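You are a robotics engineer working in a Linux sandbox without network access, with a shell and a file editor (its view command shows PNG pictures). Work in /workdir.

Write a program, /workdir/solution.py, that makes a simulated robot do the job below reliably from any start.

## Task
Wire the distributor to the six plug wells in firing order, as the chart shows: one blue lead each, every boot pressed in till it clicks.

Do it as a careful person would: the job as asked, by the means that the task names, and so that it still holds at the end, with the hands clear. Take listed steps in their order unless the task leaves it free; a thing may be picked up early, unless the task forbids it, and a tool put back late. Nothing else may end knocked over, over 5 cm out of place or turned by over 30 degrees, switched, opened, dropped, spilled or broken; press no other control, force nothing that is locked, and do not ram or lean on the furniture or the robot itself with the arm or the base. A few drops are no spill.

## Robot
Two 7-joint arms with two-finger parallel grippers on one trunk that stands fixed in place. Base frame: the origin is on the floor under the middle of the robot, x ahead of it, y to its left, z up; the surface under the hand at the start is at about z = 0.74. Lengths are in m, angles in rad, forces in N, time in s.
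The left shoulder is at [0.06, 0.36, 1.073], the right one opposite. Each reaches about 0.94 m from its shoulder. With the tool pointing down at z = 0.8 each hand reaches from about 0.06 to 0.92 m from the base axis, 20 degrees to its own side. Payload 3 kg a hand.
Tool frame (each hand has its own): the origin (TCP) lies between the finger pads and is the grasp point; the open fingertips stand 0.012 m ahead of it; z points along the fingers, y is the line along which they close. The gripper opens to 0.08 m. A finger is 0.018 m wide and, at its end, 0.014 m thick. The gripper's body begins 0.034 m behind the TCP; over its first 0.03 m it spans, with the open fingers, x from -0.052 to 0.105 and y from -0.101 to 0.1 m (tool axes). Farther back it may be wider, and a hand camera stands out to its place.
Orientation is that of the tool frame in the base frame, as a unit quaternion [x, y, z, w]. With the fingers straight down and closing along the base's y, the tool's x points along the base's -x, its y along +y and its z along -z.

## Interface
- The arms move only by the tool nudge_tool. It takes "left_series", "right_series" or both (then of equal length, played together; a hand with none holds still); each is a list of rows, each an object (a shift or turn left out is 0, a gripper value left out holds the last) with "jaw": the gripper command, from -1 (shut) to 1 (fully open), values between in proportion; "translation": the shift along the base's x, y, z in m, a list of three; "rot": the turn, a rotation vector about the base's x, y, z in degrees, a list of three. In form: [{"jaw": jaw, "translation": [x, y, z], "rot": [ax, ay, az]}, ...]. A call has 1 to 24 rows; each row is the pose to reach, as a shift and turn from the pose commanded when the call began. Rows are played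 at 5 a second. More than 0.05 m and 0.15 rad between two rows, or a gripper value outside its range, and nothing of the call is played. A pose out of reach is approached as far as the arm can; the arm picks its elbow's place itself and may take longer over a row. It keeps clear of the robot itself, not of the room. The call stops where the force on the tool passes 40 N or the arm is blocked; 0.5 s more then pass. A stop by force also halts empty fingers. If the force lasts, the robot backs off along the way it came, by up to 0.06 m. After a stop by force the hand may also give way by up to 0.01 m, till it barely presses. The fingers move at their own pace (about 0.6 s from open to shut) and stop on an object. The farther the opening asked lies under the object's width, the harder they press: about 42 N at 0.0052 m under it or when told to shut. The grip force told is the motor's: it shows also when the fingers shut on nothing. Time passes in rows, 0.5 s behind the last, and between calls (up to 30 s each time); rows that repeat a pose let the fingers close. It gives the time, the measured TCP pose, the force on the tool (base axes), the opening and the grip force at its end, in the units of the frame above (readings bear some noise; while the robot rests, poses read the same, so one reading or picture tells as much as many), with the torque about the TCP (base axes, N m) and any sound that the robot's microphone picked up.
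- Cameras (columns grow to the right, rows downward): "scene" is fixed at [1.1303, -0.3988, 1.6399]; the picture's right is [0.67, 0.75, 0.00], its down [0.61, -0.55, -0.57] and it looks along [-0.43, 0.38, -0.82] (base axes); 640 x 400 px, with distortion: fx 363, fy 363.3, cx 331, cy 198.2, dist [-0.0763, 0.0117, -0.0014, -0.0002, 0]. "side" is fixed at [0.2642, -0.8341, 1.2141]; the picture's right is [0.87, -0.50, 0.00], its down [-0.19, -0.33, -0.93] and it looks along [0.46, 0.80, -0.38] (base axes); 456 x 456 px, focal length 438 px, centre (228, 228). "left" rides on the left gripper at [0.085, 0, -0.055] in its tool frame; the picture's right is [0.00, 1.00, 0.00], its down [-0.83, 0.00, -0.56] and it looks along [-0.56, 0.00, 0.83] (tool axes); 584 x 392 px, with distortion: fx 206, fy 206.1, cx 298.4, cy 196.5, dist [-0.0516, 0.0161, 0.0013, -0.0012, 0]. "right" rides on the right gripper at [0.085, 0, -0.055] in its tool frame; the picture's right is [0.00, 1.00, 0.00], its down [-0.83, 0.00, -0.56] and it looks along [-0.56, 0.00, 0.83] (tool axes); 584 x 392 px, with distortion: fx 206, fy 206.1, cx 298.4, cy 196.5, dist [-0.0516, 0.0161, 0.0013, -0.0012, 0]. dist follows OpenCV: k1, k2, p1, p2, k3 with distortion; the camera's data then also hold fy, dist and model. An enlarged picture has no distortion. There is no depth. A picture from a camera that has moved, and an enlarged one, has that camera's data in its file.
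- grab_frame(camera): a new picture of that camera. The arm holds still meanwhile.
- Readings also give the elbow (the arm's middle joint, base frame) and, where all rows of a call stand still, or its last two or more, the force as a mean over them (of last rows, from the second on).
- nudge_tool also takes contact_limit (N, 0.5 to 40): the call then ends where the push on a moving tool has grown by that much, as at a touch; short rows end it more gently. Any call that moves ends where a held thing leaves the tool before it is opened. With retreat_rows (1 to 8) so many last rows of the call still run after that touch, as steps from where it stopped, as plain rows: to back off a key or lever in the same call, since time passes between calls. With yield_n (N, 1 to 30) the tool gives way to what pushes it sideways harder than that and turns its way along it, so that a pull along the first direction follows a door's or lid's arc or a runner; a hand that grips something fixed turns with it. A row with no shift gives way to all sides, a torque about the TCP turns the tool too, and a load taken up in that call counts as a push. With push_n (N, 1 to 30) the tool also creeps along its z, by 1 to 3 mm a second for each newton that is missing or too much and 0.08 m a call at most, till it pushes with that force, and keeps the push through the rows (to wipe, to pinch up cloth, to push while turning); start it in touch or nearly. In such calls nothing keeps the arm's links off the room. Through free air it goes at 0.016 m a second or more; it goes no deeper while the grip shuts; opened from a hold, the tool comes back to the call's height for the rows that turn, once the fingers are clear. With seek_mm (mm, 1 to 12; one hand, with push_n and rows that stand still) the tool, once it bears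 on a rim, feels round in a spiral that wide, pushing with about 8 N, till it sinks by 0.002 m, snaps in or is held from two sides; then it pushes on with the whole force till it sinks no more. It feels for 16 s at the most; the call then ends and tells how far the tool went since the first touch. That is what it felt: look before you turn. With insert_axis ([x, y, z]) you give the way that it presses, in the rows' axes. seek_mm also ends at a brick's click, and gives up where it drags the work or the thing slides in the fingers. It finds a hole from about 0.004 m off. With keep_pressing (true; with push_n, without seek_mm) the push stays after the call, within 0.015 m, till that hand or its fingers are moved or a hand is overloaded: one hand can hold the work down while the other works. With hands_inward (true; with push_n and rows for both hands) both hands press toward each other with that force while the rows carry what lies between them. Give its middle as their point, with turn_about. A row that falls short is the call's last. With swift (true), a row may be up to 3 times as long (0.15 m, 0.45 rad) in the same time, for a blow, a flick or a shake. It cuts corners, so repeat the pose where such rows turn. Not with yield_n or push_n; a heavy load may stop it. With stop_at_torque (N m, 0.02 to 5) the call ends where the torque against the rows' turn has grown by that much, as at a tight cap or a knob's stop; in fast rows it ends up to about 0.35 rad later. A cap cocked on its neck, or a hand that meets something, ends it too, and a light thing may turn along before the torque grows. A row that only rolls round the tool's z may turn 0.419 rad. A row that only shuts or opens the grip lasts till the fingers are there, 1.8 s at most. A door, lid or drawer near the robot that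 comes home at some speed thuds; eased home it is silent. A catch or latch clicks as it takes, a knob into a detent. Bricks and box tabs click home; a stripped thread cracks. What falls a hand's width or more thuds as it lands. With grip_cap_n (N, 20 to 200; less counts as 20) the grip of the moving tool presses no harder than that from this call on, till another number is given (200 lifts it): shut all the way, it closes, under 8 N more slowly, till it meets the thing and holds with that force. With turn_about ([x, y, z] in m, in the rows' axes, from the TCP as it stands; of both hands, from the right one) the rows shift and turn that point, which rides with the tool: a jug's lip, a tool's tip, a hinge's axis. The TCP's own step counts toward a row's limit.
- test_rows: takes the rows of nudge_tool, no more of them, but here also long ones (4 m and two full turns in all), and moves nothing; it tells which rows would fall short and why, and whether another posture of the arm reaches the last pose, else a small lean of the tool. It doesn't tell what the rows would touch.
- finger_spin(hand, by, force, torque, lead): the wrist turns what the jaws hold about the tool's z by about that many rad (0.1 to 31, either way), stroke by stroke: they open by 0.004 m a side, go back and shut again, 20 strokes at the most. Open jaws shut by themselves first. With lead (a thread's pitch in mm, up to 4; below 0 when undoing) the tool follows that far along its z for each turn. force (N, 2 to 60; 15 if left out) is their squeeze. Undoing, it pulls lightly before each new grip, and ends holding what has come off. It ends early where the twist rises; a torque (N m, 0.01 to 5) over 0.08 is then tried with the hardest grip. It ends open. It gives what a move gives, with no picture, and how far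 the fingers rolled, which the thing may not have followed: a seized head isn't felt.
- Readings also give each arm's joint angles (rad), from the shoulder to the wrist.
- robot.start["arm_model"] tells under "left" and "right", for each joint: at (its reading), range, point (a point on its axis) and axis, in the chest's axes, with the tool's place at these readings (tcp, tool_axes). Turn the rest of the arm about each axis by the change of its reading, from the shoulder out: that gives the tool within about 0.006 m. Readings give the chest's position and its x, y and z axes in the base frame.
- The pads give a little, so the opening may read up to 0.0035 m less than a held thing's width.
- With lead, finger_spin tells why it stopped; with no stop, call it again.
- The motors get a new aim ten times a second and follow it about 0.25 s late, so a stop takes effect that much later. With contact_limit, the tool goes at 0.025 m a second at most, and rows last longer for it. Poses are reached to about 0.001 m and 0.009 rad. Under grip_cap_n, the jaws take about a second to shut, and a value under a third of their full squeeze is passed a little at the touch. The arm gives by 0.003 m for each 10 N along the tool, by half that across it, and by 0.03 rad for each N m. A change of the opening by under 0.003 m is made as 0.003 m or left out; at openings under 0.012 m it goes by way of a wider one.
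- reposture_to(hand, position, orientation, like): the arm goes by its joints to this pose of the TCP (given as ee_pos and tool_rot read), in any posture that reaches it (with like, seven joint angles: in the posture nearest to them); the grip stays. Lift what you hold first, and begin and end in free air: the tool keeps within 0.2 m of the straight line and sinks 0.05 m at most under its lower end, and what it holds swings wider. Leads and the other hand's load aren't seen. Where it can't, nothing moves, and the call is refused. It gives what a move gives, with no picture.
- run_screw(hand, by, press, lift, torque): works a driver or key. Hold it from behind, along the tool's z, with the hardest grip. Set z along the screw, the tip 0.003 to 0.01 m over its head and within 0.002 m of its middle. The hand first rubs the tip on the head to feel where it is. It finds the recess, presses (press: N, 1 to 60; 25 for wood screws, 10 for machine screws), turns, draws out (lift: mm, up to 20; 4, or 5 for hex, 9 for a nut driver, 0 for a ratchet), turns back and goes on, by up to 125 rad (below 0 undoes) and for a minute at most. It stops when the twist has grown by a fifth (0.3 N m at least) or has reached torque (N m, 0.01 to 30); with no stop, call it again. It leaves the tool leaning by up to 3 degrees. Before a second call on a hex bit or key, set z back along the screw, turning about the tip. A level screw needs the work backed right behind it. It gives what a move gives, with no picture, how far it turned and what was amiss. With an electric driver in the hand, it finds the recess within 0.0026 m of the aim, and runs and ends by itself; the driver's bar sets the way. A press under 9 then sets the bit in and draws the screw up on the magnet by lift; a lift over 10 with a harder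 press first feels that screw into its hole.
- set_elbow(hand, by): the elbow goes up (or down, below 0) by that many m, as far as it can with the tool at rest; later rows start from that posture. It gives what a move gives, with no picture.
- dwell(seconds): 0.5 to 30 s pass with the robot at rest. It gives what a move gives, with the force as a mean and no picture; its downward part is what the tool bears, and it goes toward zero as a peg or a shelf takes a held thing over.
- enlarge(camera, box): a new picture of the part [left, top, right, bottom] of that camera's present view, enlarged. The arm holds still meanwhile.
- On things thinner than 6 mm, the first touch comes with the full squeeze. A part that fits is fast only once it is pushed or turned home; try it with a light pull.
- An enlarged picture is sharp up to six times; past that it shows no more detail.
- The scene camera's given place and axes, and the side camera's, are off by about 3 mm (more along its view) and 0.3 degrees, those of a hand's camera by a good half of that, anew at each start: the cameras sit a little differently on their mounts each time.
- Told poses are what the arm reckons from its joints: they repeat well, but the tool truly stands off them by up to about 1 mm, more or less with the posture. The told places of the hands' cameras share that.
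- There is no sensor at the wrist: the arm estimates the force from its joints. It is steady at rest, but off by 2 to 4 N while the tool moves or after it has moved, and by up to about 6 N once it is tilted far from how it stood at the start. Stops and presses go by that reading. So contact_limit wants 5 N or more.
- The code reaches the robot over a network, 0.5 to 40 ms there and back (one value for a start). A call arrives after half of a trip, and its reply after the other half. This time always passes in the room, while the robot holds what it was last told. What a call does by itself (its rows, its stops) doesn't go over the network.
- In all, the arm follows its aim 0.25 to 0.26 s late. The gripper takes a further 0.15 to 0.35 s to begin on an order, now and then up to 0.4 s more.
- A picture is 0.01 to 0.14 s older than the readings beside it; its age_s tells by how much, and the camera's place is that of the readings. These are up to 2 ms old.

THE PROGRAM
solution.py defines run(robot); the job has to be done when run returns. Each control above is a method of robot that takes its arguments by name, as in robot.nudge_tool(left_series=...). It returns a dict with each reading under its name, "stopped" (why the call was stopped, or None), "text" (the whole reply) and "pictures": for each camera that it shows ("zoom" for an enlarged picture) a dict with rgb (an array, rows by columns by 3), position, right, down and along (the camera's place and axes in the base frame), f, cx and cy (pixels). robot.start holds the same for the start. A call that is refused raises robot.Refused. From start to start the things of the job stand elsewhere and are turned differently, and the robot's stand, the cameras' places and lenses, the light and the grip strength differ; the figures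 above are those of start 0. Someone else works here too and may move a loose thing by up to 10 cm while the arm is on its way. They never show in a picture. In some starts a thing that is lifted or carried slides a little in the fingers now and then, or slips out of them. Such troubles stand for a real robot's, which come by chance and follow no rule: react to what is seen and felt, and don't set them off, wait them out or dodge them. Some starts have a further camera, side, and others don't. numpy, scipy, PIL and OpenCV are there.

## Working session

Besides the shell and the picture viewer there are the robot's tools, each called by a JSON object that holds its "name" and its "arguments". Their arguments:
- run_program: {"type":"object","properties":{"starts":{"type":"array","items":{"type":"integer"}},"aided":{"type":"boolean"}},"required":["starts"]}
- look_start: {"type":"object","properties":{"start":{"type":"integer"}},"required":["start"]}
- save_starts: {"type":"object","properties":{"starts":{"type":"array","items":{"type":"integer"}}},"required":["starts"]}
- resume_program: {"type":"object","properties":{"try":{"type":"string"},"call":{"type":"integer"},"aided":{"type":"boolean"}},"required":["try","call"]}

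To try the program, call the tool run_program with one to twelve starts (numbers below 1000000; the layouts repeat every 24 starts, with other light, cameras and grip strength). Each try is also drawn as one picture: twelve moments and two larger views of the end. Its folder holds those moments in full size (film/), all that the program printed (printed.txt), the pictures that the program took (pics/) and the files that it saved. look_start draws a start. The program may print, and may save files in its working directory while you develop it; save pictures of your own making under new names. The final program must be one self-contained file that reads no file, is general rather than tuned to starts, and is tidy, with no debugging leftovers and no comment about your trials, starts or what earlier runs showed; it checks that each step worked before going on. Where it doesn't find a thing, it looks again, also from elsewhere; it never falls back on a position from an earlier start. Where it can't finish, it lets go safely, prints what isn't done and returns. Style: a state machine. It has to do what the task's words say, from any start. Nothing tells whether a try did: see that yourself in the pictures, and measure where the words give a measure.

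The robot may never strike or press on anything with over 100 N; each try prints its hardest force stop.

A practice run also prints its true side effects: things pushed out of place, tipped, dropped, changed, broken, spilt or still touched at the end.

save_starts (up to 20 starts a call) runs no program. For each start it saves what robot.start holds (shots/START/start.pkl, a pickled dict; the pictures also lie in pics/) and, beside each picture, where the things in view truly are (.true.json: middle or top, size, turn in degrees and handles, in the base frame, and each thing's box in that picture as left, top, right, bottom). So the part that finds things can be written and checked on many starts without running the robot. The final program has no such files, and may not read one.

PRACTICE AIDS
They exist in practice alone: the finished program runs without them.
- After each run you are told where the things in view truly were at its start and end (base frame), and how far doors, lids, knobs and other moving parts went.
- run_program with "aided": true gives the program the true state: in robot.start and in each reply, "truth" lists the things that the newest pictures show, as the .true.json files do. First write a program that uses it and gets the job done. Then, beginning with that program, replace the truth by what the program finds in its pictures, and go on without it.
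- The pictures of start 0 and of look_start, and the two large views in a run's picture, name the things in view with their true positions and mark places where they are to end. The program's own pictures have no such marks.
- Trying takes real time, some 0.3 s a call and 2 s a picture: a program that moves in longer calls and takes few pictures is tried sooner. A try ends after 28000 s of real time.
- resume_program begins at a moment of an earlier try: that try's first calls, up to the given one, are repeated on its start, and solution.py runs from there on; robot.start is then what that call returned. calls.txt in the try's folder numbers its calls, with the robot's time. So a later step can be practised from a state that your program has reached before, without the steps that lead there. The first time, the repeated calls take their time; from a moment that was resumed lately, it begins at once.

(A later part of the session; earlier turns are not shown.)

```bash
cd /workdir; cat > lib_dev.py <<'E'
import numpy as np, cv2, pickle, json, glob
def load(i): return pickle.load(open(f'/workdir/shots/{i}/start.pkl','rb'))
def truth(i):
    out={}
    for f in glob.glob(f'/workdir/shots/{i}/pics/*.true.json'):
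        d=json.load(open(f))
        for t in (d if isinstance(d,list) else d.get('things',d)):
            out[(t['name'],tuple(t['centre']))]=t
    return list(out.values())
def proj(c,P):
    P=np.asarray(P,float)-c['position']
    x=P@c['right'];y=P@c['down'];z=P@c['along']
    x=x/z;y=y/z
    if 'dist' in c:
        k1,k2,p1,p2,k3=c['dist'];r=x*x+y*y;g=1+k1*r+k2*r*r+k3*r**3
        x,y=x*g+2*p1*x*y+p2*(r+2*x*x),y*g+p1*(r+2*y*y)+2*p2*x*y
    return np.stack([c['f']*x+c['cx'],c.get('fy',c['f'])*y+c['cy']],-1)
def ortho(c,z,x0=0.45,x1=1.0,y0=-0.5,y1=0.5,res=0.001):
    xs=np.arange(x1,x0,-res);ys=np.arange(y1,y0,-res)
    X,Y=np.meshgrid(xs,ys,indexing='ij')
    uv=proj(c,np.stack([X,Y,np.full_like(X,z)],-1)).astype(np.float32)
    return cv2.remap(c['rgb'],uv[...,0],uv[...,1],cv2.INTER_CUBIC)
E
python3 -c "
from lib_dev import *
names=set()
for i in range(24):
    s=load(i);T=truth(i)
    names|={t['name'] for t in T}
    print(i,list(s['pictures']),s['left_ee_pos'],s['right_ee_pos'],s['chest position'],s['pictures']['scene']['position'].round(2), s['pictures']['left']['f'], s['pictures']['left']['rgb'].shape)
    b=[t for t in T if t['name']=='lead boot']
    print('    ',sorted([(t['centre'][1],t['centre'][0],t['centre'][2],t['yaw']) for t in b]))
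print(names)
"
```

```text
0 ['scene', 'right', 'left', 'side'] [0.5978, 0.262, 1.1173] [0.5717, -0.3424, 1.0275] [-0.0002, 0.0001, 1.073] [ 1.13 -0.4   1.64] 206.0 (392, 584, 3)
     [(-0.367, 0.616, 0.749, -85.0), (-0.34, 0.916, 0.749, -85.0), (-0.28, 0.566, 0.749, -88.0), (-0.271, 0.867, 0.749, -88.0), (-0.231, 0.566, 0.749, -84.0), (-0.201, 0.865, 0.749, -84.0), (0.208, 0.867, 0.749, -91.0), (0.212, 0.566, 0.749, -91.0), (0.249, 0.559, 0.749, -86.0), (0.269, 0.86, 0.749, -86.0)]
1 ['scene', 'right', 'left', 'side'] [0.572, 0.1458, 1.0579] [0.5205, -0.2955, 1.0872] [-0.0002, 0.0001, 1.073] [ 1.23 -0.09  1.53] 206.0 (392, 584, 3)
     [(-0.445, 0.637, 0.749, -112.0), (-0.371, 0.746, 0.749, -115.0), (-0.361, 0.347, 0.749, -100.0), (-0.305, 0.338, 0.749, -88.0), (-0.272, 0.636, 0.749, -80.0), (-0.262, 0.465, 0.749, -107.0), (0.117, 0.359, 0.749, -87.0), (0.157, 0.658, 0.749, -78.0), (0.212, 0.327, 0.749, -89.0), (0.218, 0.628, 0.749, -89.0)]
2 ['scene', 'right', 'left', 'side'] [0.5684, 0.125, 1.046] [0.5918, -0.2982, 1.0231] [-0.0001, -0.0001, 1.0729] [ 1.56 -0.41  1.84] 206.0 (392, 584, 3)
     [(-0.448, 0.6, 0.749, -85.0), (-0.424, 0.9, 0.749, -85.0), (-0.334, 0.608, 0.749, -71.0), (-0.274, 0.844, 0.75, -97.0), (-0.242, 0.544, 0.75, -97.0), (-0.236, 0.892, 0.749, -71.0), (0.13, 0.56, 0.749, -84.0), (0.162, 0.859, 0.749, -84.0), (0.187, 0.547, 0.749, -65.0), (0.313, 0.819, 0.755, -65.0)]
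3 ['scene', 'right', 'left', 'side'] [0.5483, 0.2225, 1.1089] [0.6349, -0.2901, 1.0716] [-0.0001, 0.0, 1.0728] [ 0.11 -0.67  1.49] 206.0 (392, 584, 3)
     [(-0.384, 0.829, 0.749, -95.0), (-0.359, 0.529, 0.749, -95.0), (-0.316, 0.778, 0.749, -91.0), (-0.311, 0.477, 0.749, -91.0), (-0.257, 0.446, 0.749, -80.0), (-0.207, 0.743, 0.749, -80.0), (0.209, 0.435, 0.749, -90.0), (0.209, 0.736, 0.749, -90.0), (0.225, 0.803, 0.749, -96.0), (0.256, 0.503, 0.749, -96.0)]
4 ['scene', 'right', 'left', 'side'] [0.5932, 0.2872, 1.0765] [0.4756, -0.2682, 1.0796] [0.0, -0.0002, 1.073] [0.19 0.83 1.08] 206.0 (392, 584, 3)
     [(-0.37, 0.816, 0.749, -96.0), (-0.337, 0.517, 0.749, -96.0), (-0.263, 0.445, 0.749, -83.0), (-0.226, 0.743, 0.749, -83.0), (-0.173, 0.742, 0.749, -96.0), (-0.142, 0.443, 0.749, -96.0), (0.178, 0.879, 0.749, -100.0), (0.234, 0.583, 0.749, -101.0), (0.236, 0.721, 0.749, -106.0), (0.294, 0.428, 0.749, -96.0)]
5 ['scene', 'right', 'left', 'side'] [0.6449, 0.1394, 1.0372] [0.522, -0.3859, 1.0871] [-0.0, 0.0001, 1.0732] [1.26 0.13 1.48] 206.0 (392, 584, 3)
     [(-0.451, 0.749, 0.749, -98.0), (-0.41, 0.451, 0.749, -98.0), (-0.357, 0.726, 0.749, -91.0), (-0.354, 0.425, 0.749, -91.0), (-0.281, 0.725, 0.749, -96.0), (-0.249, 0.425, 0.749, -96.0), (0.137, 0.453, 0.749, -89.0), (0.142, 0.754, 0.749, -89.0), (0.191, 0.505, 0.749, -86.0), (0.212, 0.805, 0.749, -86.0)]
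6 ['scene', 'right', 'left', 'side'] [0.5624, 0.2265, 1.1074] [0.5431, -0.2013, 1.1265] [-0.0001, -0.0002, 1.073] [1.31 0.08 1.65] 206.0 (392, 584, 3)
     [(-0.307, 0.908, 0.749, -94.0), (-0.285, 0.608, 0.749, -94.0), (-0.172, 0.901, 0.749, -105.0), (-0.127, 0.532, 0.749, -89.0), (-0.115, 0.604, 0.749, -97.0), (-0.115, 0.832, 0.749, -85.0), (0.249, 0.549, 0.749, -82.0), (0.273, 0.848, 0.749, -88.0), (0.33, 0.835, 0.749, -92.0), (0.338, 0.534, 0.749, -92.0)]
7 ['scene', 'right', 'left', 'side'] [0.3327, 0.0441, 1.1282] [0.4378, -0.3004, 1.0924] [0.0001, 0.0001, 1.0729] [ 0.32 -0.89  1.52] 206.0 (392, 584, 3)
     [(-0.544, 0.725, 0.749, -108.0), (-0.449, 0.439, 0.749, -108.0), (-0.4, 0.427, 0.749, -88.0), (-0.391, 0.728, 0.749, -88.0), (-0.325, 0.426, 0.749, -88.0), (-0.312, 0.727, 0.749, -88.0), (0.081, 0.553, 0.749, -85.0), (0.107, 0.853, 0.749, -85.0), (0.122, 0.737, 0.749, -94.0), (0.141, 0.436, 0.749, -94.0)]
8 ['scene', 'right', 'left', 'side'] [0.5528, 0.1841, 1.1306] [0.5684, -0.2602, 1.1082] [0.0001, 0.0001, 1.0728] [ 0.98 -0.88  1.81] 206.0 (392, 584, 3)
     [(-0.378, 0.46, 0.749, -75.0), (-0.299, 0.751, 0.749, -75.0), (-0.251, 0.454, 0.749, -88.0), (-0.243, 0.754, 0.749, -88.0), (-0.189, 0.722, 0.749, -101.0), (-0.129, 0.427, 0.749, -101.0), (0.222, 0.726, 0.749, -98.0), (0.262, 0.427, 0.749, -98.0), (0.299, 0.764, 0.749, -92.0), (0.308, 0.463, 0.749, -92.0)]
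9 ['scene', 'right', 'left', 'side'] [0.6255, 0.1429, 1.0791] [0.4987, -0.3594, 1.1252] [0.0002, -0.0001, 1.0732] [ 1.01 -0.4   1.57] 206.0 (392, 584, 3)
     [(-0.387, 0.661, 0.749, -101.0), (-0.329, 0.366, 0.749, -101.0), (-0.324, 0.432, 0.749, -79.0), (-0.265, 0.728, 0.749, -79.0), (-0.232, 0.373, 0.749, -83.0), (-0.196, 0.671, 0.749, -83.0), (0.118, 0.327, 0.749, -72.0), (0.213, 0.613, 0.749, -72.0), (0.28, 0.428, 0.749, -85.0), (0.304, 0.728, 0.749, -85.0)]
10 ['scene', 'right', 'left', 'side'] [0.5482, 0.2303, 1.0783] [0.5705, -0.3694, 1.0597] [0.0, 0.0, 1.073] [1.5  0.3  1.78] 206.0 (392, 584, 3)
     [(-0.373, 0.532, 0.749, -88.0), (-0.363, 0.833, 0.749, -88.0), (-0.294, 0.45, 0.749, -89.0), (-0.288, 0.751, 0.749, -89.0), (-0.237, 0.702, 0.749, -96.0), (-0.21, 0.401, 0.749, -94.0), (0.17, 0.578, 0.749, -76.0), (0.245, 0.87, 0.749, -76.0), (0.257, 0.802, 0.749, -91.0), (0.262, 0.501, 0.749, -91.0)]
11 ['scene', 'right', 'left', 'side'] [0.4997, 0.1486, 1.0796] [0.5923, -0.2393, 1.0452] [-0.0001, 0.0001, 1.0731] [1.05 0.56 1.96] 206.0 (392, 584, 3)
     [(-0.351, 0.662, 0.749, -93.0), (-0.334, 0.361, 0.749, -93.0), (-0.264, 0.634, 0.749, -92.0), (-0.256, 0.333, 0.749, -91.0), (-0.167, 0.326, 0.749, -89.0), (-0.164, 0.627, 0.749, -90.0), (0.214, 0.626, 0.75, -96.0), (0.224, 0.443, 0.749, -82.0), (0.248, 0.327, 0.749, -97.0), (0.268, 0.74, 0.749, -82.0)]
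12 ['scene', 'right', 'left', 'side'] [0.6557, 0.1687, 1.0293] [0.4866, -0.2709, 1.0798] [0.0001, -0.0001, 1.0732] [0.16 0.66 1.45] 206.0 (392, 584, 3)
     [(-0.433, 0.794, 0.749, -97.0), (-0.398, 0.495, 0.749, -97.0), (-0.356, 0.784, 0.749, -92.0), (-0.348, 0.483, 0.749, -92.0), (-0.292, 0.726, 0.749, -97.0), (-0.257, 0.427, 0.749, -97.0), (0.112, 0.429, 0.749, -86.0), (0.136, 0.729, 0.749, -86.0), (0.222, 0.556, 0.749, -87.0), (0.239, 0.856, 0.749, -87.0)]
13 ['scene', 'right', 'left', 'side'] [0.6203, 0.2943, 1.0607] [0.5043, -0.1701, 1.0226] [-0.0002, 0.0, 1.0729] [ 0.29 -0.83  1.11] 206.0 (392, 584, 3)
     [(-0.306, 0.882, 0.749, -90.0), (-0.304, 0.581, 0.749, -90.0), (-0.255, 0.543, 0.749, -85.0), (-0.227, 0.843, 0.749, -85.0), (-0.208, 0.524, 0.749, -83.0), (-0.17, 0.823, 0.749, -83.0), (0.223, 0.819, 0.749, -96.0), (0.256, 0.52, 0.749, -96.0), (0.31, 0.786, 0.749, -93.0), (0.329, 0.485, 0.749, -93.0)]
14 ['scene', 'right', 'left', 'side'] [0.5144, 0.1102, 1.0401] [0.5353, -0.3557, 1.0817] [0.0001, 0.0, 1.073] [ 1.17 -0.02  1.62] 206.0 (392, 584, 3)
     [(-0.45, 0.431, 0.749, -81.0), (-0.405, 0.728, 0.749, -81.0), (-0.34, 0.695, 0.749, -91.0), (-0.335, 0.394, 0.749, -91.0), (-0.3, 0.354, 0.749, -89.0), (-0.296, 0.655, 0.749, -89.0), (0.132, 0.662, 0.749, -91.0), (0.138, 0.361, 0.749, -91.0), (0.179, 0.626, 0.749, -91.0), (0.186, 0.325, 0.749, -91.0)]
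15 ['scene', 'right', 'left', 'side'] [0.5857, 0.2513, 1.102] [0.5371, -0.2394, 1.0609] [-0.0, -0.0, 1.0729] [0.31 0.8  1.49] 206.0 (392, 584, 3)
     [(-0.37, 0.732, 0.749, -92.0), (-0.359, 0.432, 0.749, -92.0), (-0.286, 0.481, 0.749, -87.0), (-0.274, 0.672, 0.749, -103.0), (-0.271, 0.781, 0.749, -87.0), (-0.205, 0.379, 0.749, -103.0), (0.175, 0.376, 0.749, -90.0), (0.175, 0.677, 0.749, -90.0), (0.28, 0.389, 0.749, -90.0), (0.28, 0.69, 0.749, -90.0)]
16 ['scene', 'right', 'left', 'side'] [0.4091, 0.0346, 1.1079] [0.4778, -0.3464, 1.0761] [-0.0001, 0.0, 1.073] [ 0.07 -0.97  1.1 ] 206.0 (392, 584, 3)
     [(-0.462, 0.437, 0.749, -88.0), (-0.451, 0.738, 0.749, -88.0), (-0.416, 0.365, 0.749, -84.0), (-0.383, 0.665, 0.749, -84.0), (-0.312, 0.632, 0.749, -91.0), (-0.306, 0.331, 0.749, -91.0), (0.073, 0.648, 0.749, -92.0), (0.083, 0.348, 0.749, -92.0), (0.122, 0.645, 0.749, -93.0), (0.138, 0.345, 0.749, -93.0)]
17 ['scene', 'right', 'left', 'side'] [0.6587, 0.1658, 1.0385] [0.5683, -0.3061, 1.0562] [0.0, 0.0002, 1.0731] [0.02 0.94 1.64] 206.0 (392, 584, 3)
     [(-0.454, 0.484, 0.749, 147.0), (-0.419, 0.393, 0.749, -74.0), (-0.335, 0.682, 0.749, -74.0), (-0.315, 0.469, 0.749, -90.0), (-0.307, 0.77, 0.749, -88.0), (-0.23, 0.678, 0.749, 131.0), (0.194, 0.359, 0.749, -89.0), (0.215, 0.66, 0.749, -84.0), (0.244, 0.335, 0.749, -88.0), (0.257, 0.636, 0.749, -88.0)]
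18 ['scene', 'right', 'left', 'side'] [0.4795, 0.0739, 1.0269] [0.4711, -0.4079, 1.0624] [0.0001, -0.0001, 1.073] [0.23 0.71 1.13] 206.0 (392, 584, 3)
     [(-0.504, 0.725, 0.75, 87.0), (-0.489, 0.818, 0.749, -107.0), (-0.484, 0.424, 0.75, 86.0), (-0.4, 0.531, 0.749, -107.0), (-0.357, 0.777, 0.749, -94.0), (-0.339, 0.476, 0.749, -93.0), (0.073, 0.429, 0.749, -86.0), (0.093, 0.729, 0.749, -86.0), (0.132, 0.446, 0.749, -88.0), (0.145, 0.747, 0.749, -88.0)]
19 ['scene', 'right', 'left', 'side'] [0.5798, 0.168, 1.0929] [0.4714, -0.2514, 1.0519] [0.0001, 0.0, 1.0731] [ 0.96 -0.35  1.66] 206.0 (392, 584, 3)
     [(-0.423, 0.485, 0.749, -68.0), (-0.31, 0.764, 0.749, -68.0), (-0.25, 0.702, 0.749, -93.0), (-0.236, 0.401, 0.749, -92.0), (-0.22, 0.624, 0.749, -91.0), (-0.213, 0.323, 0.749, -91.0), (0.191, 0.381, 0.749, -85.0), (0.215, 0.681, 0.749, -85.0), (0.259, 0.387, 0.749, -86.0), (0.278, 0.688, 0.749, -86.0)]
20 ['scene', 'right', 'left', 'side'] [0.5562, 0.2457, 1.0568] [0.6361, -0.2521, 1.0902] [-0.0001, 0.0001, 1.073] [ 1.13 -0.2   1.64] 206.0 (392, 584, 3)
     [(-0.341, 0.703, 0.749, -92.0), (-0.33, 0.402, 0.749, -92.0), (-0.26, 0.462, 0.749, -89.0), (-0.254, 0.763, 0.749, -89.0), (-0.183, 0.675, 0.749, -102.0), (-0.12, 0.381, 0.749, -102.0), (0.217, 0.373, 0.749, -89.0), (0.221, 0.674, 0.749, -89.0), (0.272, 0.777, 0.749, -94.0), (0.293, 0.477, 0.749, -94.0)]
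21 ['scene', 'right', 'left', 'side'] [0.592, 0.2175, 1.102] [0.6504, -0.2313, 1.0296] [0.0001, 0.0002, 1.0731] [0.3  0.91 1.24] 206.0 (392, 584, 3)
     [(-0.377, 0.741, 0.749, -108.0), (-0.285, 0.454, 0.749, -108.0), (-0.26, 0.723, 0.751, 150.0), (-0.236, 0.479, 0.749, -68.0), (-0.15, 0.769, 0.749, -79.0), (-0.122, 0.454, 0.751, -25.0), (0.243, 0.492, 0.749, -89.0), (0.248, 0.793, 0.749, -89.0), (0.32, 0.44, 0.749, -90.0), (0.321, 0.741, 0.749, -90.0)]
22 ['scene', 'right', 'left', 'side'] [0.5815, 0.3039, 1.1087] [0.5105, -0.1235, 1.0966] [-0.0001, 0.0001, 1.0731] [0.13 0.75 1.42] 206.0 (392, 584, 3)
     [(-0.284, 0.472, 0.749, -81.0), (-0.237, 0.77, 0.749, -81.0), (-0.195, 0.527, 0.749, -89.0), (-0.19, 0.828, 0.749, -89.0), (-0.152, 0.676, 0.749, -102.0), (-0.089, 0.382, 0.749, -102.0), (0.267, 0.382, 0.749, -89.0), (0.275, 0.683, 0.749, -89.0), (0.336, 0.691, 0.749, -92.0), (0.348, 0.39, 0.749, -92.0)]
23 ['scene', 'right', 'left', 'side'] [0.5997, 0.1241, 1.0319] [0.5758, -0.3532, 1.0742] [0.0, -0.0, 1.0729] [ 0.93 -0.68  1.56] 206.0 (392, 584, 3)
     [(-0.438, 0.793, 0.749, -103.0), (-0.369, 0.501, 0.749, -103.0), (-0.3, 0.807, 0.749, -91.0), (-0.295, 0.506, 0.749, -91.0), (-0.236, 0.789, 0.749, -100.0), (-0.183, 0.493, 0.749, -100.0), (0.187, 0.801, 0.749, -94.0), (0.208, 0.5, 0.749, -94.0), (0.25, 0.554, 0.749, -86.0), (0.274, 0.854, 0.749, -86.0)]
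{'lead boot', 'ignition lead'}
```

```bash
cd /workdir; python3 -c "
from lib_dev import *
ims=[]
for i in range(24):
    s=load(i)
    L=ortho(s['pictures']['left'],0.745,0.26,1.06,-0.62,0.5,0.0025);R=ortho(s['pictures']['right'],0.745,0.26,1.06,-0.62,0.5,0.0025)
    ym=(s['left_ee_pos'][1]+s['right_ee_pos'][1])/2-0.1
    k=int((0.5-ym)/0.0025)
    L[:,k:]=R[:,k:]
    L=cv2.cvtColor(L,cv2.COLOR_RGB2BGR)
    cv2.putText(L,str(i),(5,20),0,0.7,(0,255,255),2)
    ims.append(L)
cv2.imwrite('v/a.png',np.vstack([np.hstack(ims[i*4:i*4+4]) for i in range(6)]))
"
```

```text
(no output)
```

View /workdir/v/a.png

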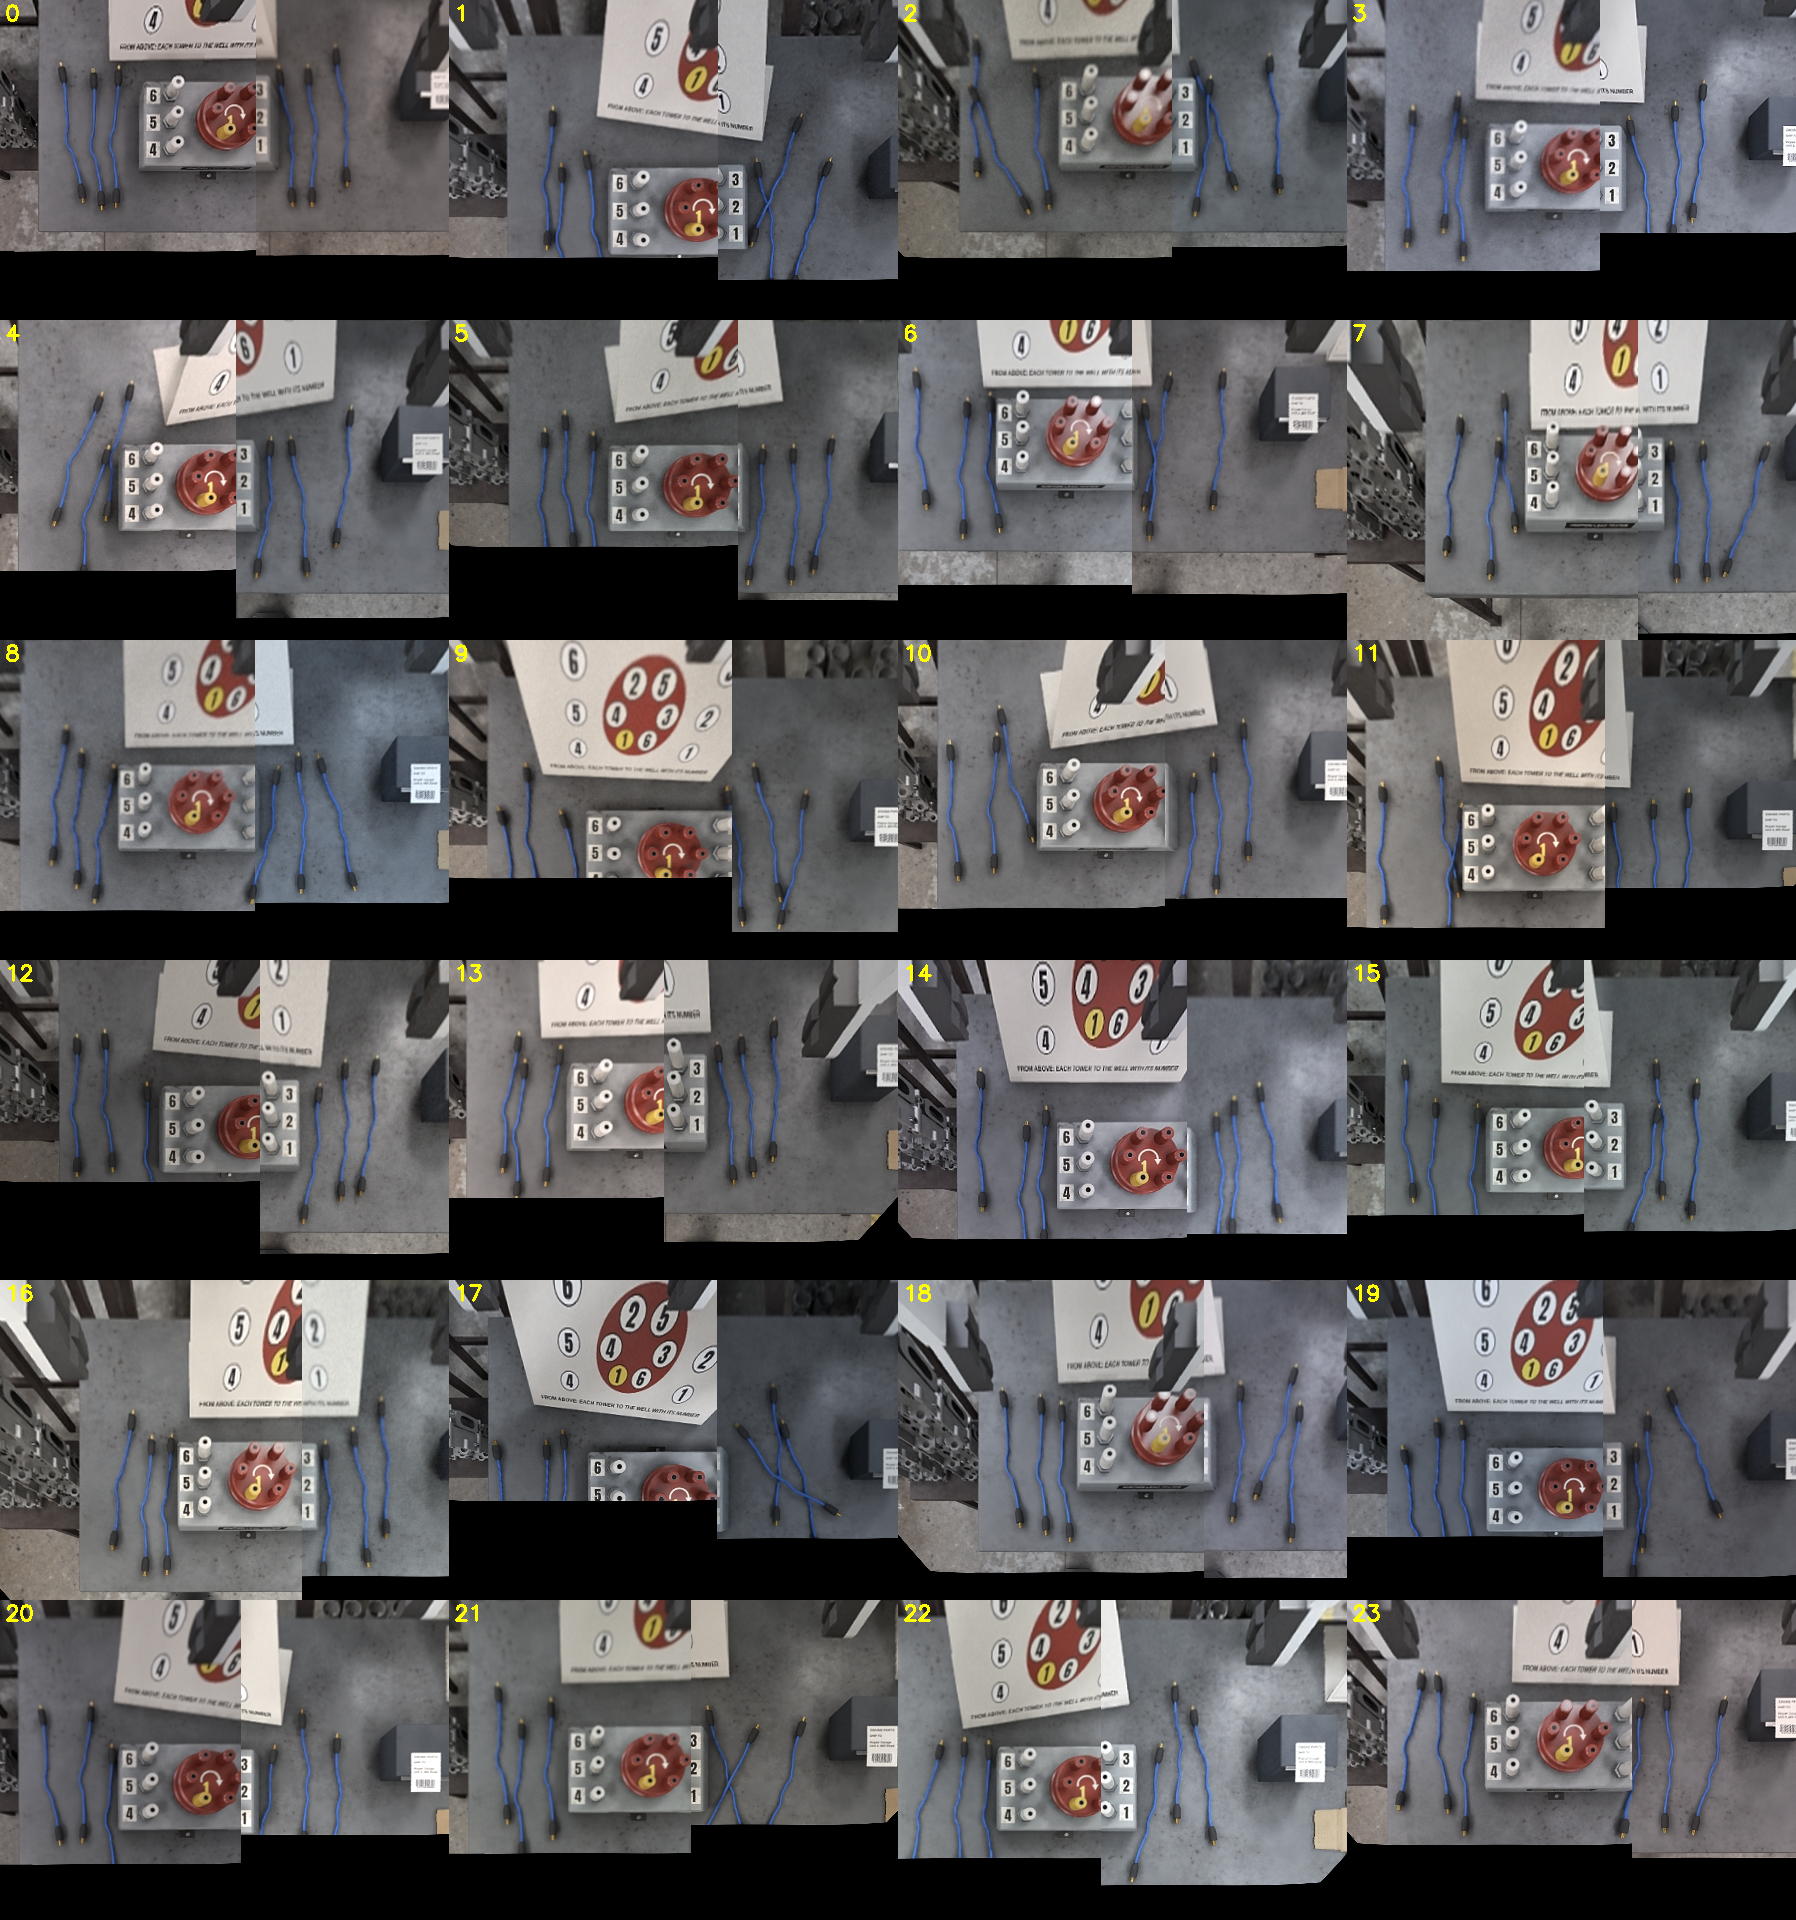

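```bash
cd /workdir; cat > base.py <<'E'
import numpy as np, cv2, pickle, time, os
from scipy.spatial.transform import Rotation as Rot
DOWN = np.array([[-1.,0,0],[0,1,0],[0,0,-1]])
def rv(v): return Rot.from_rotvec(v).as_matrix()
class Bot:
    def __init__(s, robot):
        s.r=robot; s.last=robot.start; s.n=0
        s.cmd={h:s.pose(h) for h in ('left','right')}
    def pose(s,h): return np.array(s.last[h+'_ee_pos']), Rot.from_quat(s.last[h+'_tool_rot']).as_matrix()
    def move(s,h,p=None,R=None,jaw=None,step=0.04,astep=0.13,hold=0,**kw):
        p0,R0=s.cmd[h]
        p=p0 if p is None else np.array(p,float); R=R0 if R is None else R
        w=Rot.from_matrix(R@R0.T).as_rotvec()
        n=max(1,int(np.ceil(max(np.linalg.norm(p-p0)/step,np.linalg.norm(w)/astep))))
        k=0
        while k<n:
            m=min(24-hold,n-k)
            rows=[dict(translation=list((p-p0)*j/n),rot=list(np.degrees(w)*j/n)) for j in range(1,m+1)]
            rows+= [dict(rows[-1]) for _ in range(hold)]
            if jaw is not None: rows[0]['jaw']=jaw
            s.last=s.r.nudge_tool(**{h+'_series':rows},**kw); k+=m
            if s.last['stopped']:
                print('STOP',s.last['stopped']); s.cmd[h]=s.pose(h); return s.last
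        s.cmd[h]=(p,R); return s.last
    def snap(s,cam,name,box=None):
        o=s.r.grab_frame(camera=cam) if box is None else s.r.enlarge(camera=cam,box=box)
        c=o['pictures'][cam if box is None else 'zoom']
        pickle.dump(dict(c,reply={k:v for k,v in o.items() if k!='pictures'}),open(name+'.pkl','wb'))
        return c
E
cat > exp.py <<'E'
def run(robot):
    print(os.getcwd(), os.listdir('.'), os.path.exists('/workdir/base.py'))
    b=Bot(robot); t=time.time()
    c=b.snap('left','padL',[150,230,250,320]); print(c['rgb'].shape,{k:v for k,v in c.items() if k!='rgb'},time.time()-t)
    o=b.move('left',[0.66,0.10,0.96],DOWN); print(o['text'],list(o['pictures']),time.time()-t)
    b.snap('left','v1'); b.snap('left','v1z',[130,60,380,260])
    o=b.move('left',[0.62,0.0,0.96],DOWN)
    b.snap('left','v2'); b.snap('left','v2z',[150,90,440,260])
    o=b.move('left',[0.58,0.22,0.83],DOWN)
    b.snap('left','v3'); b.snap('left','v3z',[230,90,370,230])
    o=b.move('left',[0.45,0.2,1.05],DOWN)
    Rl=rv([0,0,-np.pi/2])@rv([0,-1.0,0])@DOWN
    o=b.move('left',[0.45,0.02,1.05],Rl); print(o['text'])
    o=b.move('right',[0.45,-0.22,1.05],DOWN)
    b.snap('left','h1')
    o=b.move('right',[0.45,-0.20,1.05],rv([0,0,np.pi/2])@DOWN,jaw=-0.5)
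    b.snap('left','h2')
    b.snap('side','h3',[100,0,400,300])
    print(time.time()-t)
E
cat base.py exp.py > solution.py
```

```text
(no output)
```

{"name": "run_program", "arguments": {"starts": [0], "aided": true}}

```text
start 0: the program ran to its end; ended at 15 s after 17 calls; force stops 0; side effects: none; picture: runs/003_start0/film.png
truly, at the start (base frame, m): ignition lead middle [0.716, -0.222, 0.745]; lead boot middle [0.566, -0.231, 0.749], turned -84.0 degrees; lead boot middle [0.865, -0.201, 0.749], turned -84.0 degrees; ignition lead middle [0.717, -0.282, 0.745]; lead boot middle [0.566, -0.28, 0.749], turned -88.0 degrees; lead boot middle [0.867, -0.271, 0.749], turned -88.0 degrees; ignition lead middle [0.767, -0.36, 0.745]; lead boot middle [0.616, -0.367, 0.749], turned -85.0 degrees; lead boot middle [0.916, -0.34, 0.749], turned -85.0 degrees; ignition lead middle [0.717, 0.216, 0.745]; lead boot middle [0.566, 0.212, 0.749], turned -91.0 degrees; lead boot middle [0.867, 0.208, 0.749], turned -91.0 degrees; ignition lead middle [0.709, 0.265, 0.745]; lead boot middle [0.559, 0.249, 0.749], turned -86.0 degrees; lead boot middle [0.86, 0.269, 0.749], turned -86.0 degrees; ignition lead middle [0.724, 0.327, 0.745]
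truly, at the end (base frame, m): ignition lead middle [0.716, -0.222, 0.745]; lead boot middle [0.566, -0.231, 0.749], turned -84.0 degrees; lead boot middle [0.865, -0.201, 0.749], turned -84.0 degrees; ignition lead middle [0.717, -0.282, 0.745]; lead boot middle [0.566, -0.28, 0.749], turned -88.0 degrees; lead boot middle [0.867, -0.271, 0.749], turned -88.0 degrees; ignition lead middle [0.767, -0.36, 0.745]; lead boot middle [0.616, -0.367, 0.749], turned -85.0 degrees; lead boot middle [0.916, -0.34, 0.749], turned -85.0 degrees; ignition lead middle [0.717, 0.216, 0.745]; lead boot middle [0.566, 0.212, 0.749], turned -91.0 degrees; lead boot middle [0.867, 0.208, 0.749], turned -91.0 degrees; ignition lead middle [0.709, 0.265, 0.745]; lead boot middle [0.559, 0.249, 0.749], turned -86.0 degrees; lead boot middle [0.86, 0.269, 0.749], turned -86.0 degrees; ignition lead middle [0.724, 0.327, 0.745]
/workdir/runs/003_start0 ['.link', 'solution.py', 'printed.txt', 'pics'] True
(391, 584, 3) {'position': array([0.5135, 0.2618, 1.1719]), 'right': array([ 1.1e-03,  1.0e+00, -2.0e-04]), 'down': array([ 8.264e-01, -8.000e-04,  5.631e-01]), 'along': array([ 5.631e-01, -8.000e-04, -8.264e-01]), 'f': 861.8, 'cx': 713.2, 'cy': -140.4, 'age_s': 0.043} 1.163489818572998
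time_s: 1.8
left_ee_pos: [0.6598, 0.0996, 0.9598]
left_tool_rot: [0.0, 1.0, 0.0, 0.0]
left_contact_force: [-1.6, 2.3, 0.3]
left_ft_torque: [-0.23, -0.19, 0.08]
left_opening: 0.0799
left_finger_force: 0.1
left_joint angles: [0.291, 0.435, 0.133, 1.766, -0.07, 0.946, 0.454]
left_elbow: [0.2551, 0.29, 1.3249]
right_ee_pos: [0.5714, -0.3422, 1.0277]
right_tool_rot: [0.0, 1.0, 0.0, 0.0]
right_contact_force: [-1.2, 0.4, 1.2]
right_ft_torque: [0.04, -0.24, -0.08]
right_opening: 0.0799
right_finger_force: 0.1
right_joint angles: [0.035, -0.056, 0.0, 2.255, 0.0, 0.942, 0.035]
right_elbow: [0.1249, -0.358, 1.393]
left joints allow a turn about the tool's z of: [4.538, -1.745]
chest position: [-0.0004, 0.0002, 1.073]
chest axes: [[1.0, -0.0001, 0.0002], [0.0001, 1.0, -0.0001], [-0.0002, 0.0001, 1.0]] [] 2.8775155544281006
time_s: 10.1
left_ee_pos: [0.45, 0.0196, 1.0501]
left_tool_rot: [0.623, 0.619, -0.337, 0.34]
left_contact_force: [-0.9, 3.5, -1.9]
left_ft_torque: [-0.27, 0.14, 0.21]
left_opening: 0.0799
left_finger_force: 0.1
left_joint angles: [1.105, -0.197, -0.534, 2.487, 1.365, 0.721, -2.082]
left_elbow: [0.1007, 0.3719, 1.397]
right_ee_pos: [0.5714, -0.3422, 1.0276]
right_tool_rot: [0.0, 1.0, 0.0, 0.0]
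right_contact_force: [-1.2, -1.0, 0.3]
right_ft_torque: [0.1, -0.26, -0.17]
right_opening: 0.0799
right_finger_force: 0.1
right_joint angles: [0.035, -0.056, 0.0, 2.255, 0.0, 0.942, 0.035]
right_elbow: [0.1249, -0.358, 1.393]
left joints allow a turn about the tool's z of: [1.571, -4.014]
chest position: [-0.0003, 0.0002, 1.073]
chest axes: [[1.0, 0.0, 0.0001], [0.0, 1.0, -0.0001], [-0.0001, 0.0001, 1.0]]
27.071211099624634
```

```bash
cd /workdir; ls runs/003_start0 runs/003_start0/*/; cat runs/003_start0/calls.txt | cut -c1-150 | head -5; cat >> lib_dev.py <<'E'
def pk(run,name): return pickle.load(open(f'/workdir/runs/{run}/{name}.pkl','rb'))
def sheet(ims,out,cols=3,w=584,h=392):
    T=[]
    for im in ims:
        k=min(w/im.shape[1],h/im.shape[0]); im=cv2.resize(im,None,fx=k,fy=k,interpolation=cv2.INTER_CUBIC if k>1 else cv2.INTER_AREA)
        t=np.zeros((h,w,3),np.uint8); t[:min(h,im.shape[0]),:min(w,im.shape[1])]=im[:h,:w]; T.append(t)
    while len(T)%cols: T.append(np.zeros((h,w,3),np.uint8))
    cv2.imwrite(out,cv2.cvtColor(np.vstack([np.hstack(T[i:i+cols]) for i in range(0,len(T),cols)]),cv2.COLOR_RGB2BGR))
E
python3 -c "
from lib_dev import *
sheet([pk('003_start0',n)['rgb'] for n in 'padL v1z v2z v3 v3z h1 h2 h3 v2'.split()],'v/a.png')"
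```

```text
runs/003_start0:
calls.txt
film
film.png
h1.pkl
h2.pkl
h3.pkl
padL.pkl
pics
printed.txt
solution.py
v1.pkl
v1z.pkl
v2.pkl
v2z.pkl
v3.pkl
v3z.pkl

runs/003_start0/film/:
00_0s.png
01_0s.png
02_7s.png
03_7s.png
04_7s.png
05_7s.png
06_15s.png
07_15s.png
08_15s.png
09_15s.png
10_15s.png
11_15s.png

runs/003_start0/pics/:
000_left.json
000_left.png
000_right.json
000_right.png
000_scene.json
000_scene.png
000_side.json
000_side.png
001_zoom.json
001_zoom.png
003_left.json
003_left.png
004_zoom.json
004_zoom.png
006_left.json
006_left.png
007_zoom.json
007_zoom.png
009_left.json
009_left.png
010_zoom.json
010_zoom.png
015_left.json
015_left.png
018_left.json
018_left.png
019_zoom.json
019_zoom.png
1 0.0 s enlarge
2 1.8 s nudge_tool
3 1.8 s grab_frame
4 1.8 s enlarge
5 2.9 s nudge_tool
```

View /workdir/v/a.png

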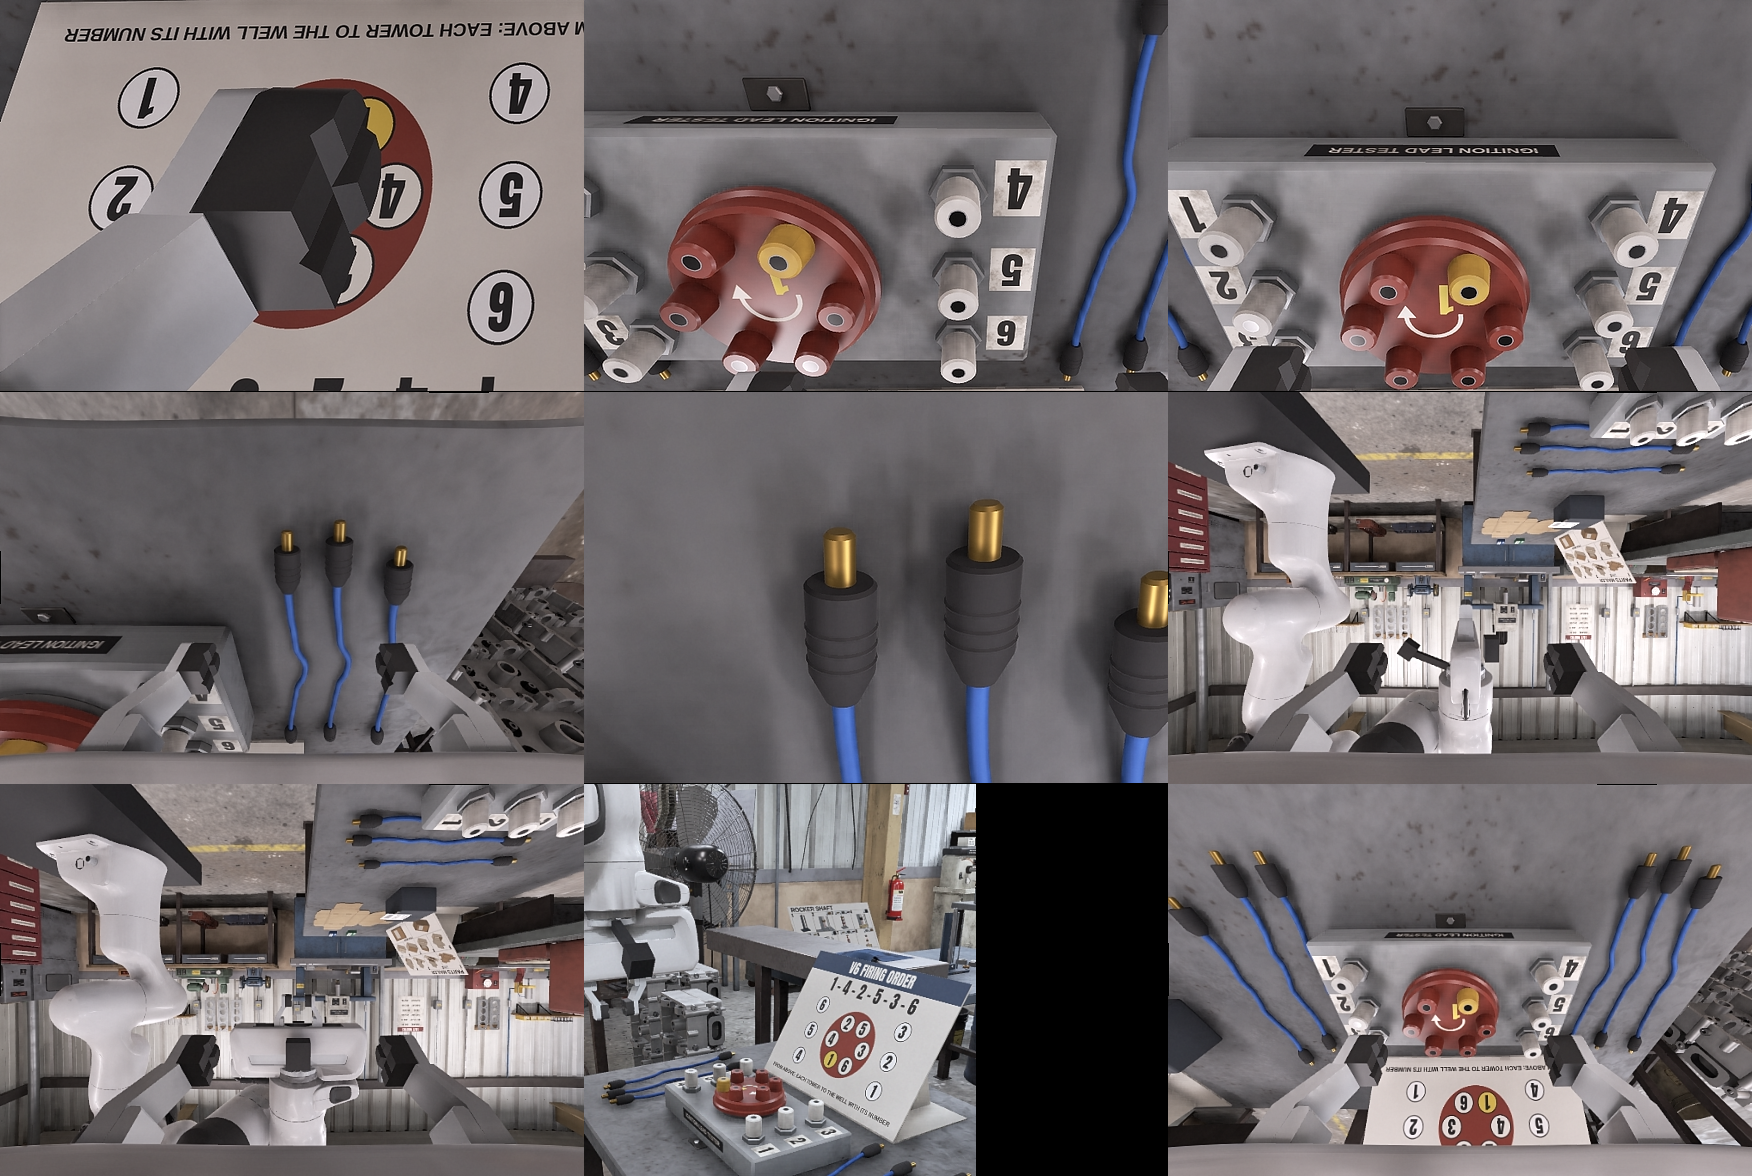

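```bash
cd /workdir; cat >> lib_dev.py <<'E'
def ray(c,uv):
    uv=np.asarray(uv,float)
    x=(uv[...,0]-c['cx'])/c['f'];y=(uv[...,1]-c['cy'])/c.get('fy',c['f'])
    if 'dist' in c:
        k1,k2,p1,p2,k3=c['dist'];x0,y0=x,y
        for _ in range(12):
            r=x*x+y*y;g=1+k1*r+k2*r*r+k3*r**3
            x,y=(x0-2*p1*x*y-p2*(r+2*x*x))/g,(y0-p1*(r+2*y*y)-2*p2*x*y)/g
    d=x[...,None]*c['right']+y[...,None]*c['down']+c['along']
    return d/np.linalg.norm(d,axis=-1,keepdims=True)
def tri(*obs):
    A=np.zeros((3,3));b=np.zeros(3)
    for c,uv in obs:
        d=ray(c,uv);M=np.eye(3)-np.outer(d,d);A+=M;b+=M@c['position']
    return np.linalg.solve(A,b)
def onz(c,uv,z):
    d=ray(c,uv);return c['position']+d*((z-c['position'][2])/d[...,2])[...,None]
E
python3 -c "
from lib_dev import *
np.set_printoptions(precision=4,suppress=True)
a=pk('003_start0','v1z');b=pk('003_start0','v2z');c=pk('003_start0','v3z')
print(a['rgb'].shape,b['rgb'].shape,c['rgb'].shape)
def fix(c,u,v):
    h,w=c['rgb'].shape[:2];k=min(584/w,392/h);return np.array([u,v])/k
P={'t1':((778,263),(1468,292)),'t6':((691,262),(1388,292)),'t3':((681,318),(1355,340)),'t5':((735,364),(1399,380)),'t2':((812,366),(1467,380)),'t4':((835,319),(1505,340)),'w4':((957,218),(1637,252)),'w5':((957,299),(1613,326)),'w6':((958,373),(1597,381)),'w3':((620,371),(1262,381)),'corner':((1055,134),(1716,165)),'bolt':((774,94),(1434,122))}
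for k,(p,q) in P.items(): print(k,tri((a,fix(a,p[0]-584,p[1])),(b,fix(b,q[0]-1168,q[1]))))
print(onz(b,fix(b,1168-1168,165),0.79))
for u,v in [(986,500),(985,560),(984,685),(946,600),(1021,600),(969,530),(1001,530),(968,700),(990,700),(946,640)]: print(onz(c,fix(c,u-584,v-392),0.749))
im=cv2.cvtColor(ortho(c,0.749,0.52,0.62,0.19,0.29,0.0001),cv2.COLOR_RGB2BGR)
for i in range(0,1000,100): cv2.line(im,(0,i),(20,i),(0,255,0),1);cv2.line(im,(i,0),(i,20),(0,255,0),1)
h1=pk('003_start0','h1')['rgb'][180:340,210:390];h2=pk('003_start0','h2')['rgb'][200:360,210:390]
im=cv2.resize(im,(800,800))
cv2.imwrite('v/a.png',np.hstack([im,cv2.resize(h1[::-1,::-1,::-1],(900,800),interpolation=cv2.INTER_CUBIC)]))
"
```

```text
(391, 584, 3) (391, 584, 3) (391, 584, 3)
t1 [0.6895 0.0013 0.8421]
t6 [ 0.6883 -0.044   0.8432]
t3 [ 0.7327 -0.0704  0.8382]
t5 [ 0.7642 -0.0445  0.8455]
t2 [0.772 0.001 0.84 ]
t4 [0.7288 0.0246 0.8426]
w4 [0.6685 0.0966 0.8316]
w5 [0.7256 0.0956 0.8311]
w6 [0.7899 0.0969 0.8291]
w3 [ 0.8068 -0.1609  0.8145]
corner [0.637  0.1533 0.7855]
bolt [ 0.6232 -0.0215  0.745 ]
[ 0.6344 -0.1785  0.79  ]
[0.5336 0.246  0.749 ]
[0.5484 0.2474 0.749 ]
[0.5859 0.2513 0.749 ]
[0.5593 0.2385 0.749 ]
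[0.5593 0.258  0.749 ]
[0.5408 0.2427 0.749 ]
[0.5408 0.2504 0.749 ]
[0.5912 0.2472 0.749 ]
[0.5912 0.2537 0.749 ]
[0.5712 0.2393 0.749 ]
```

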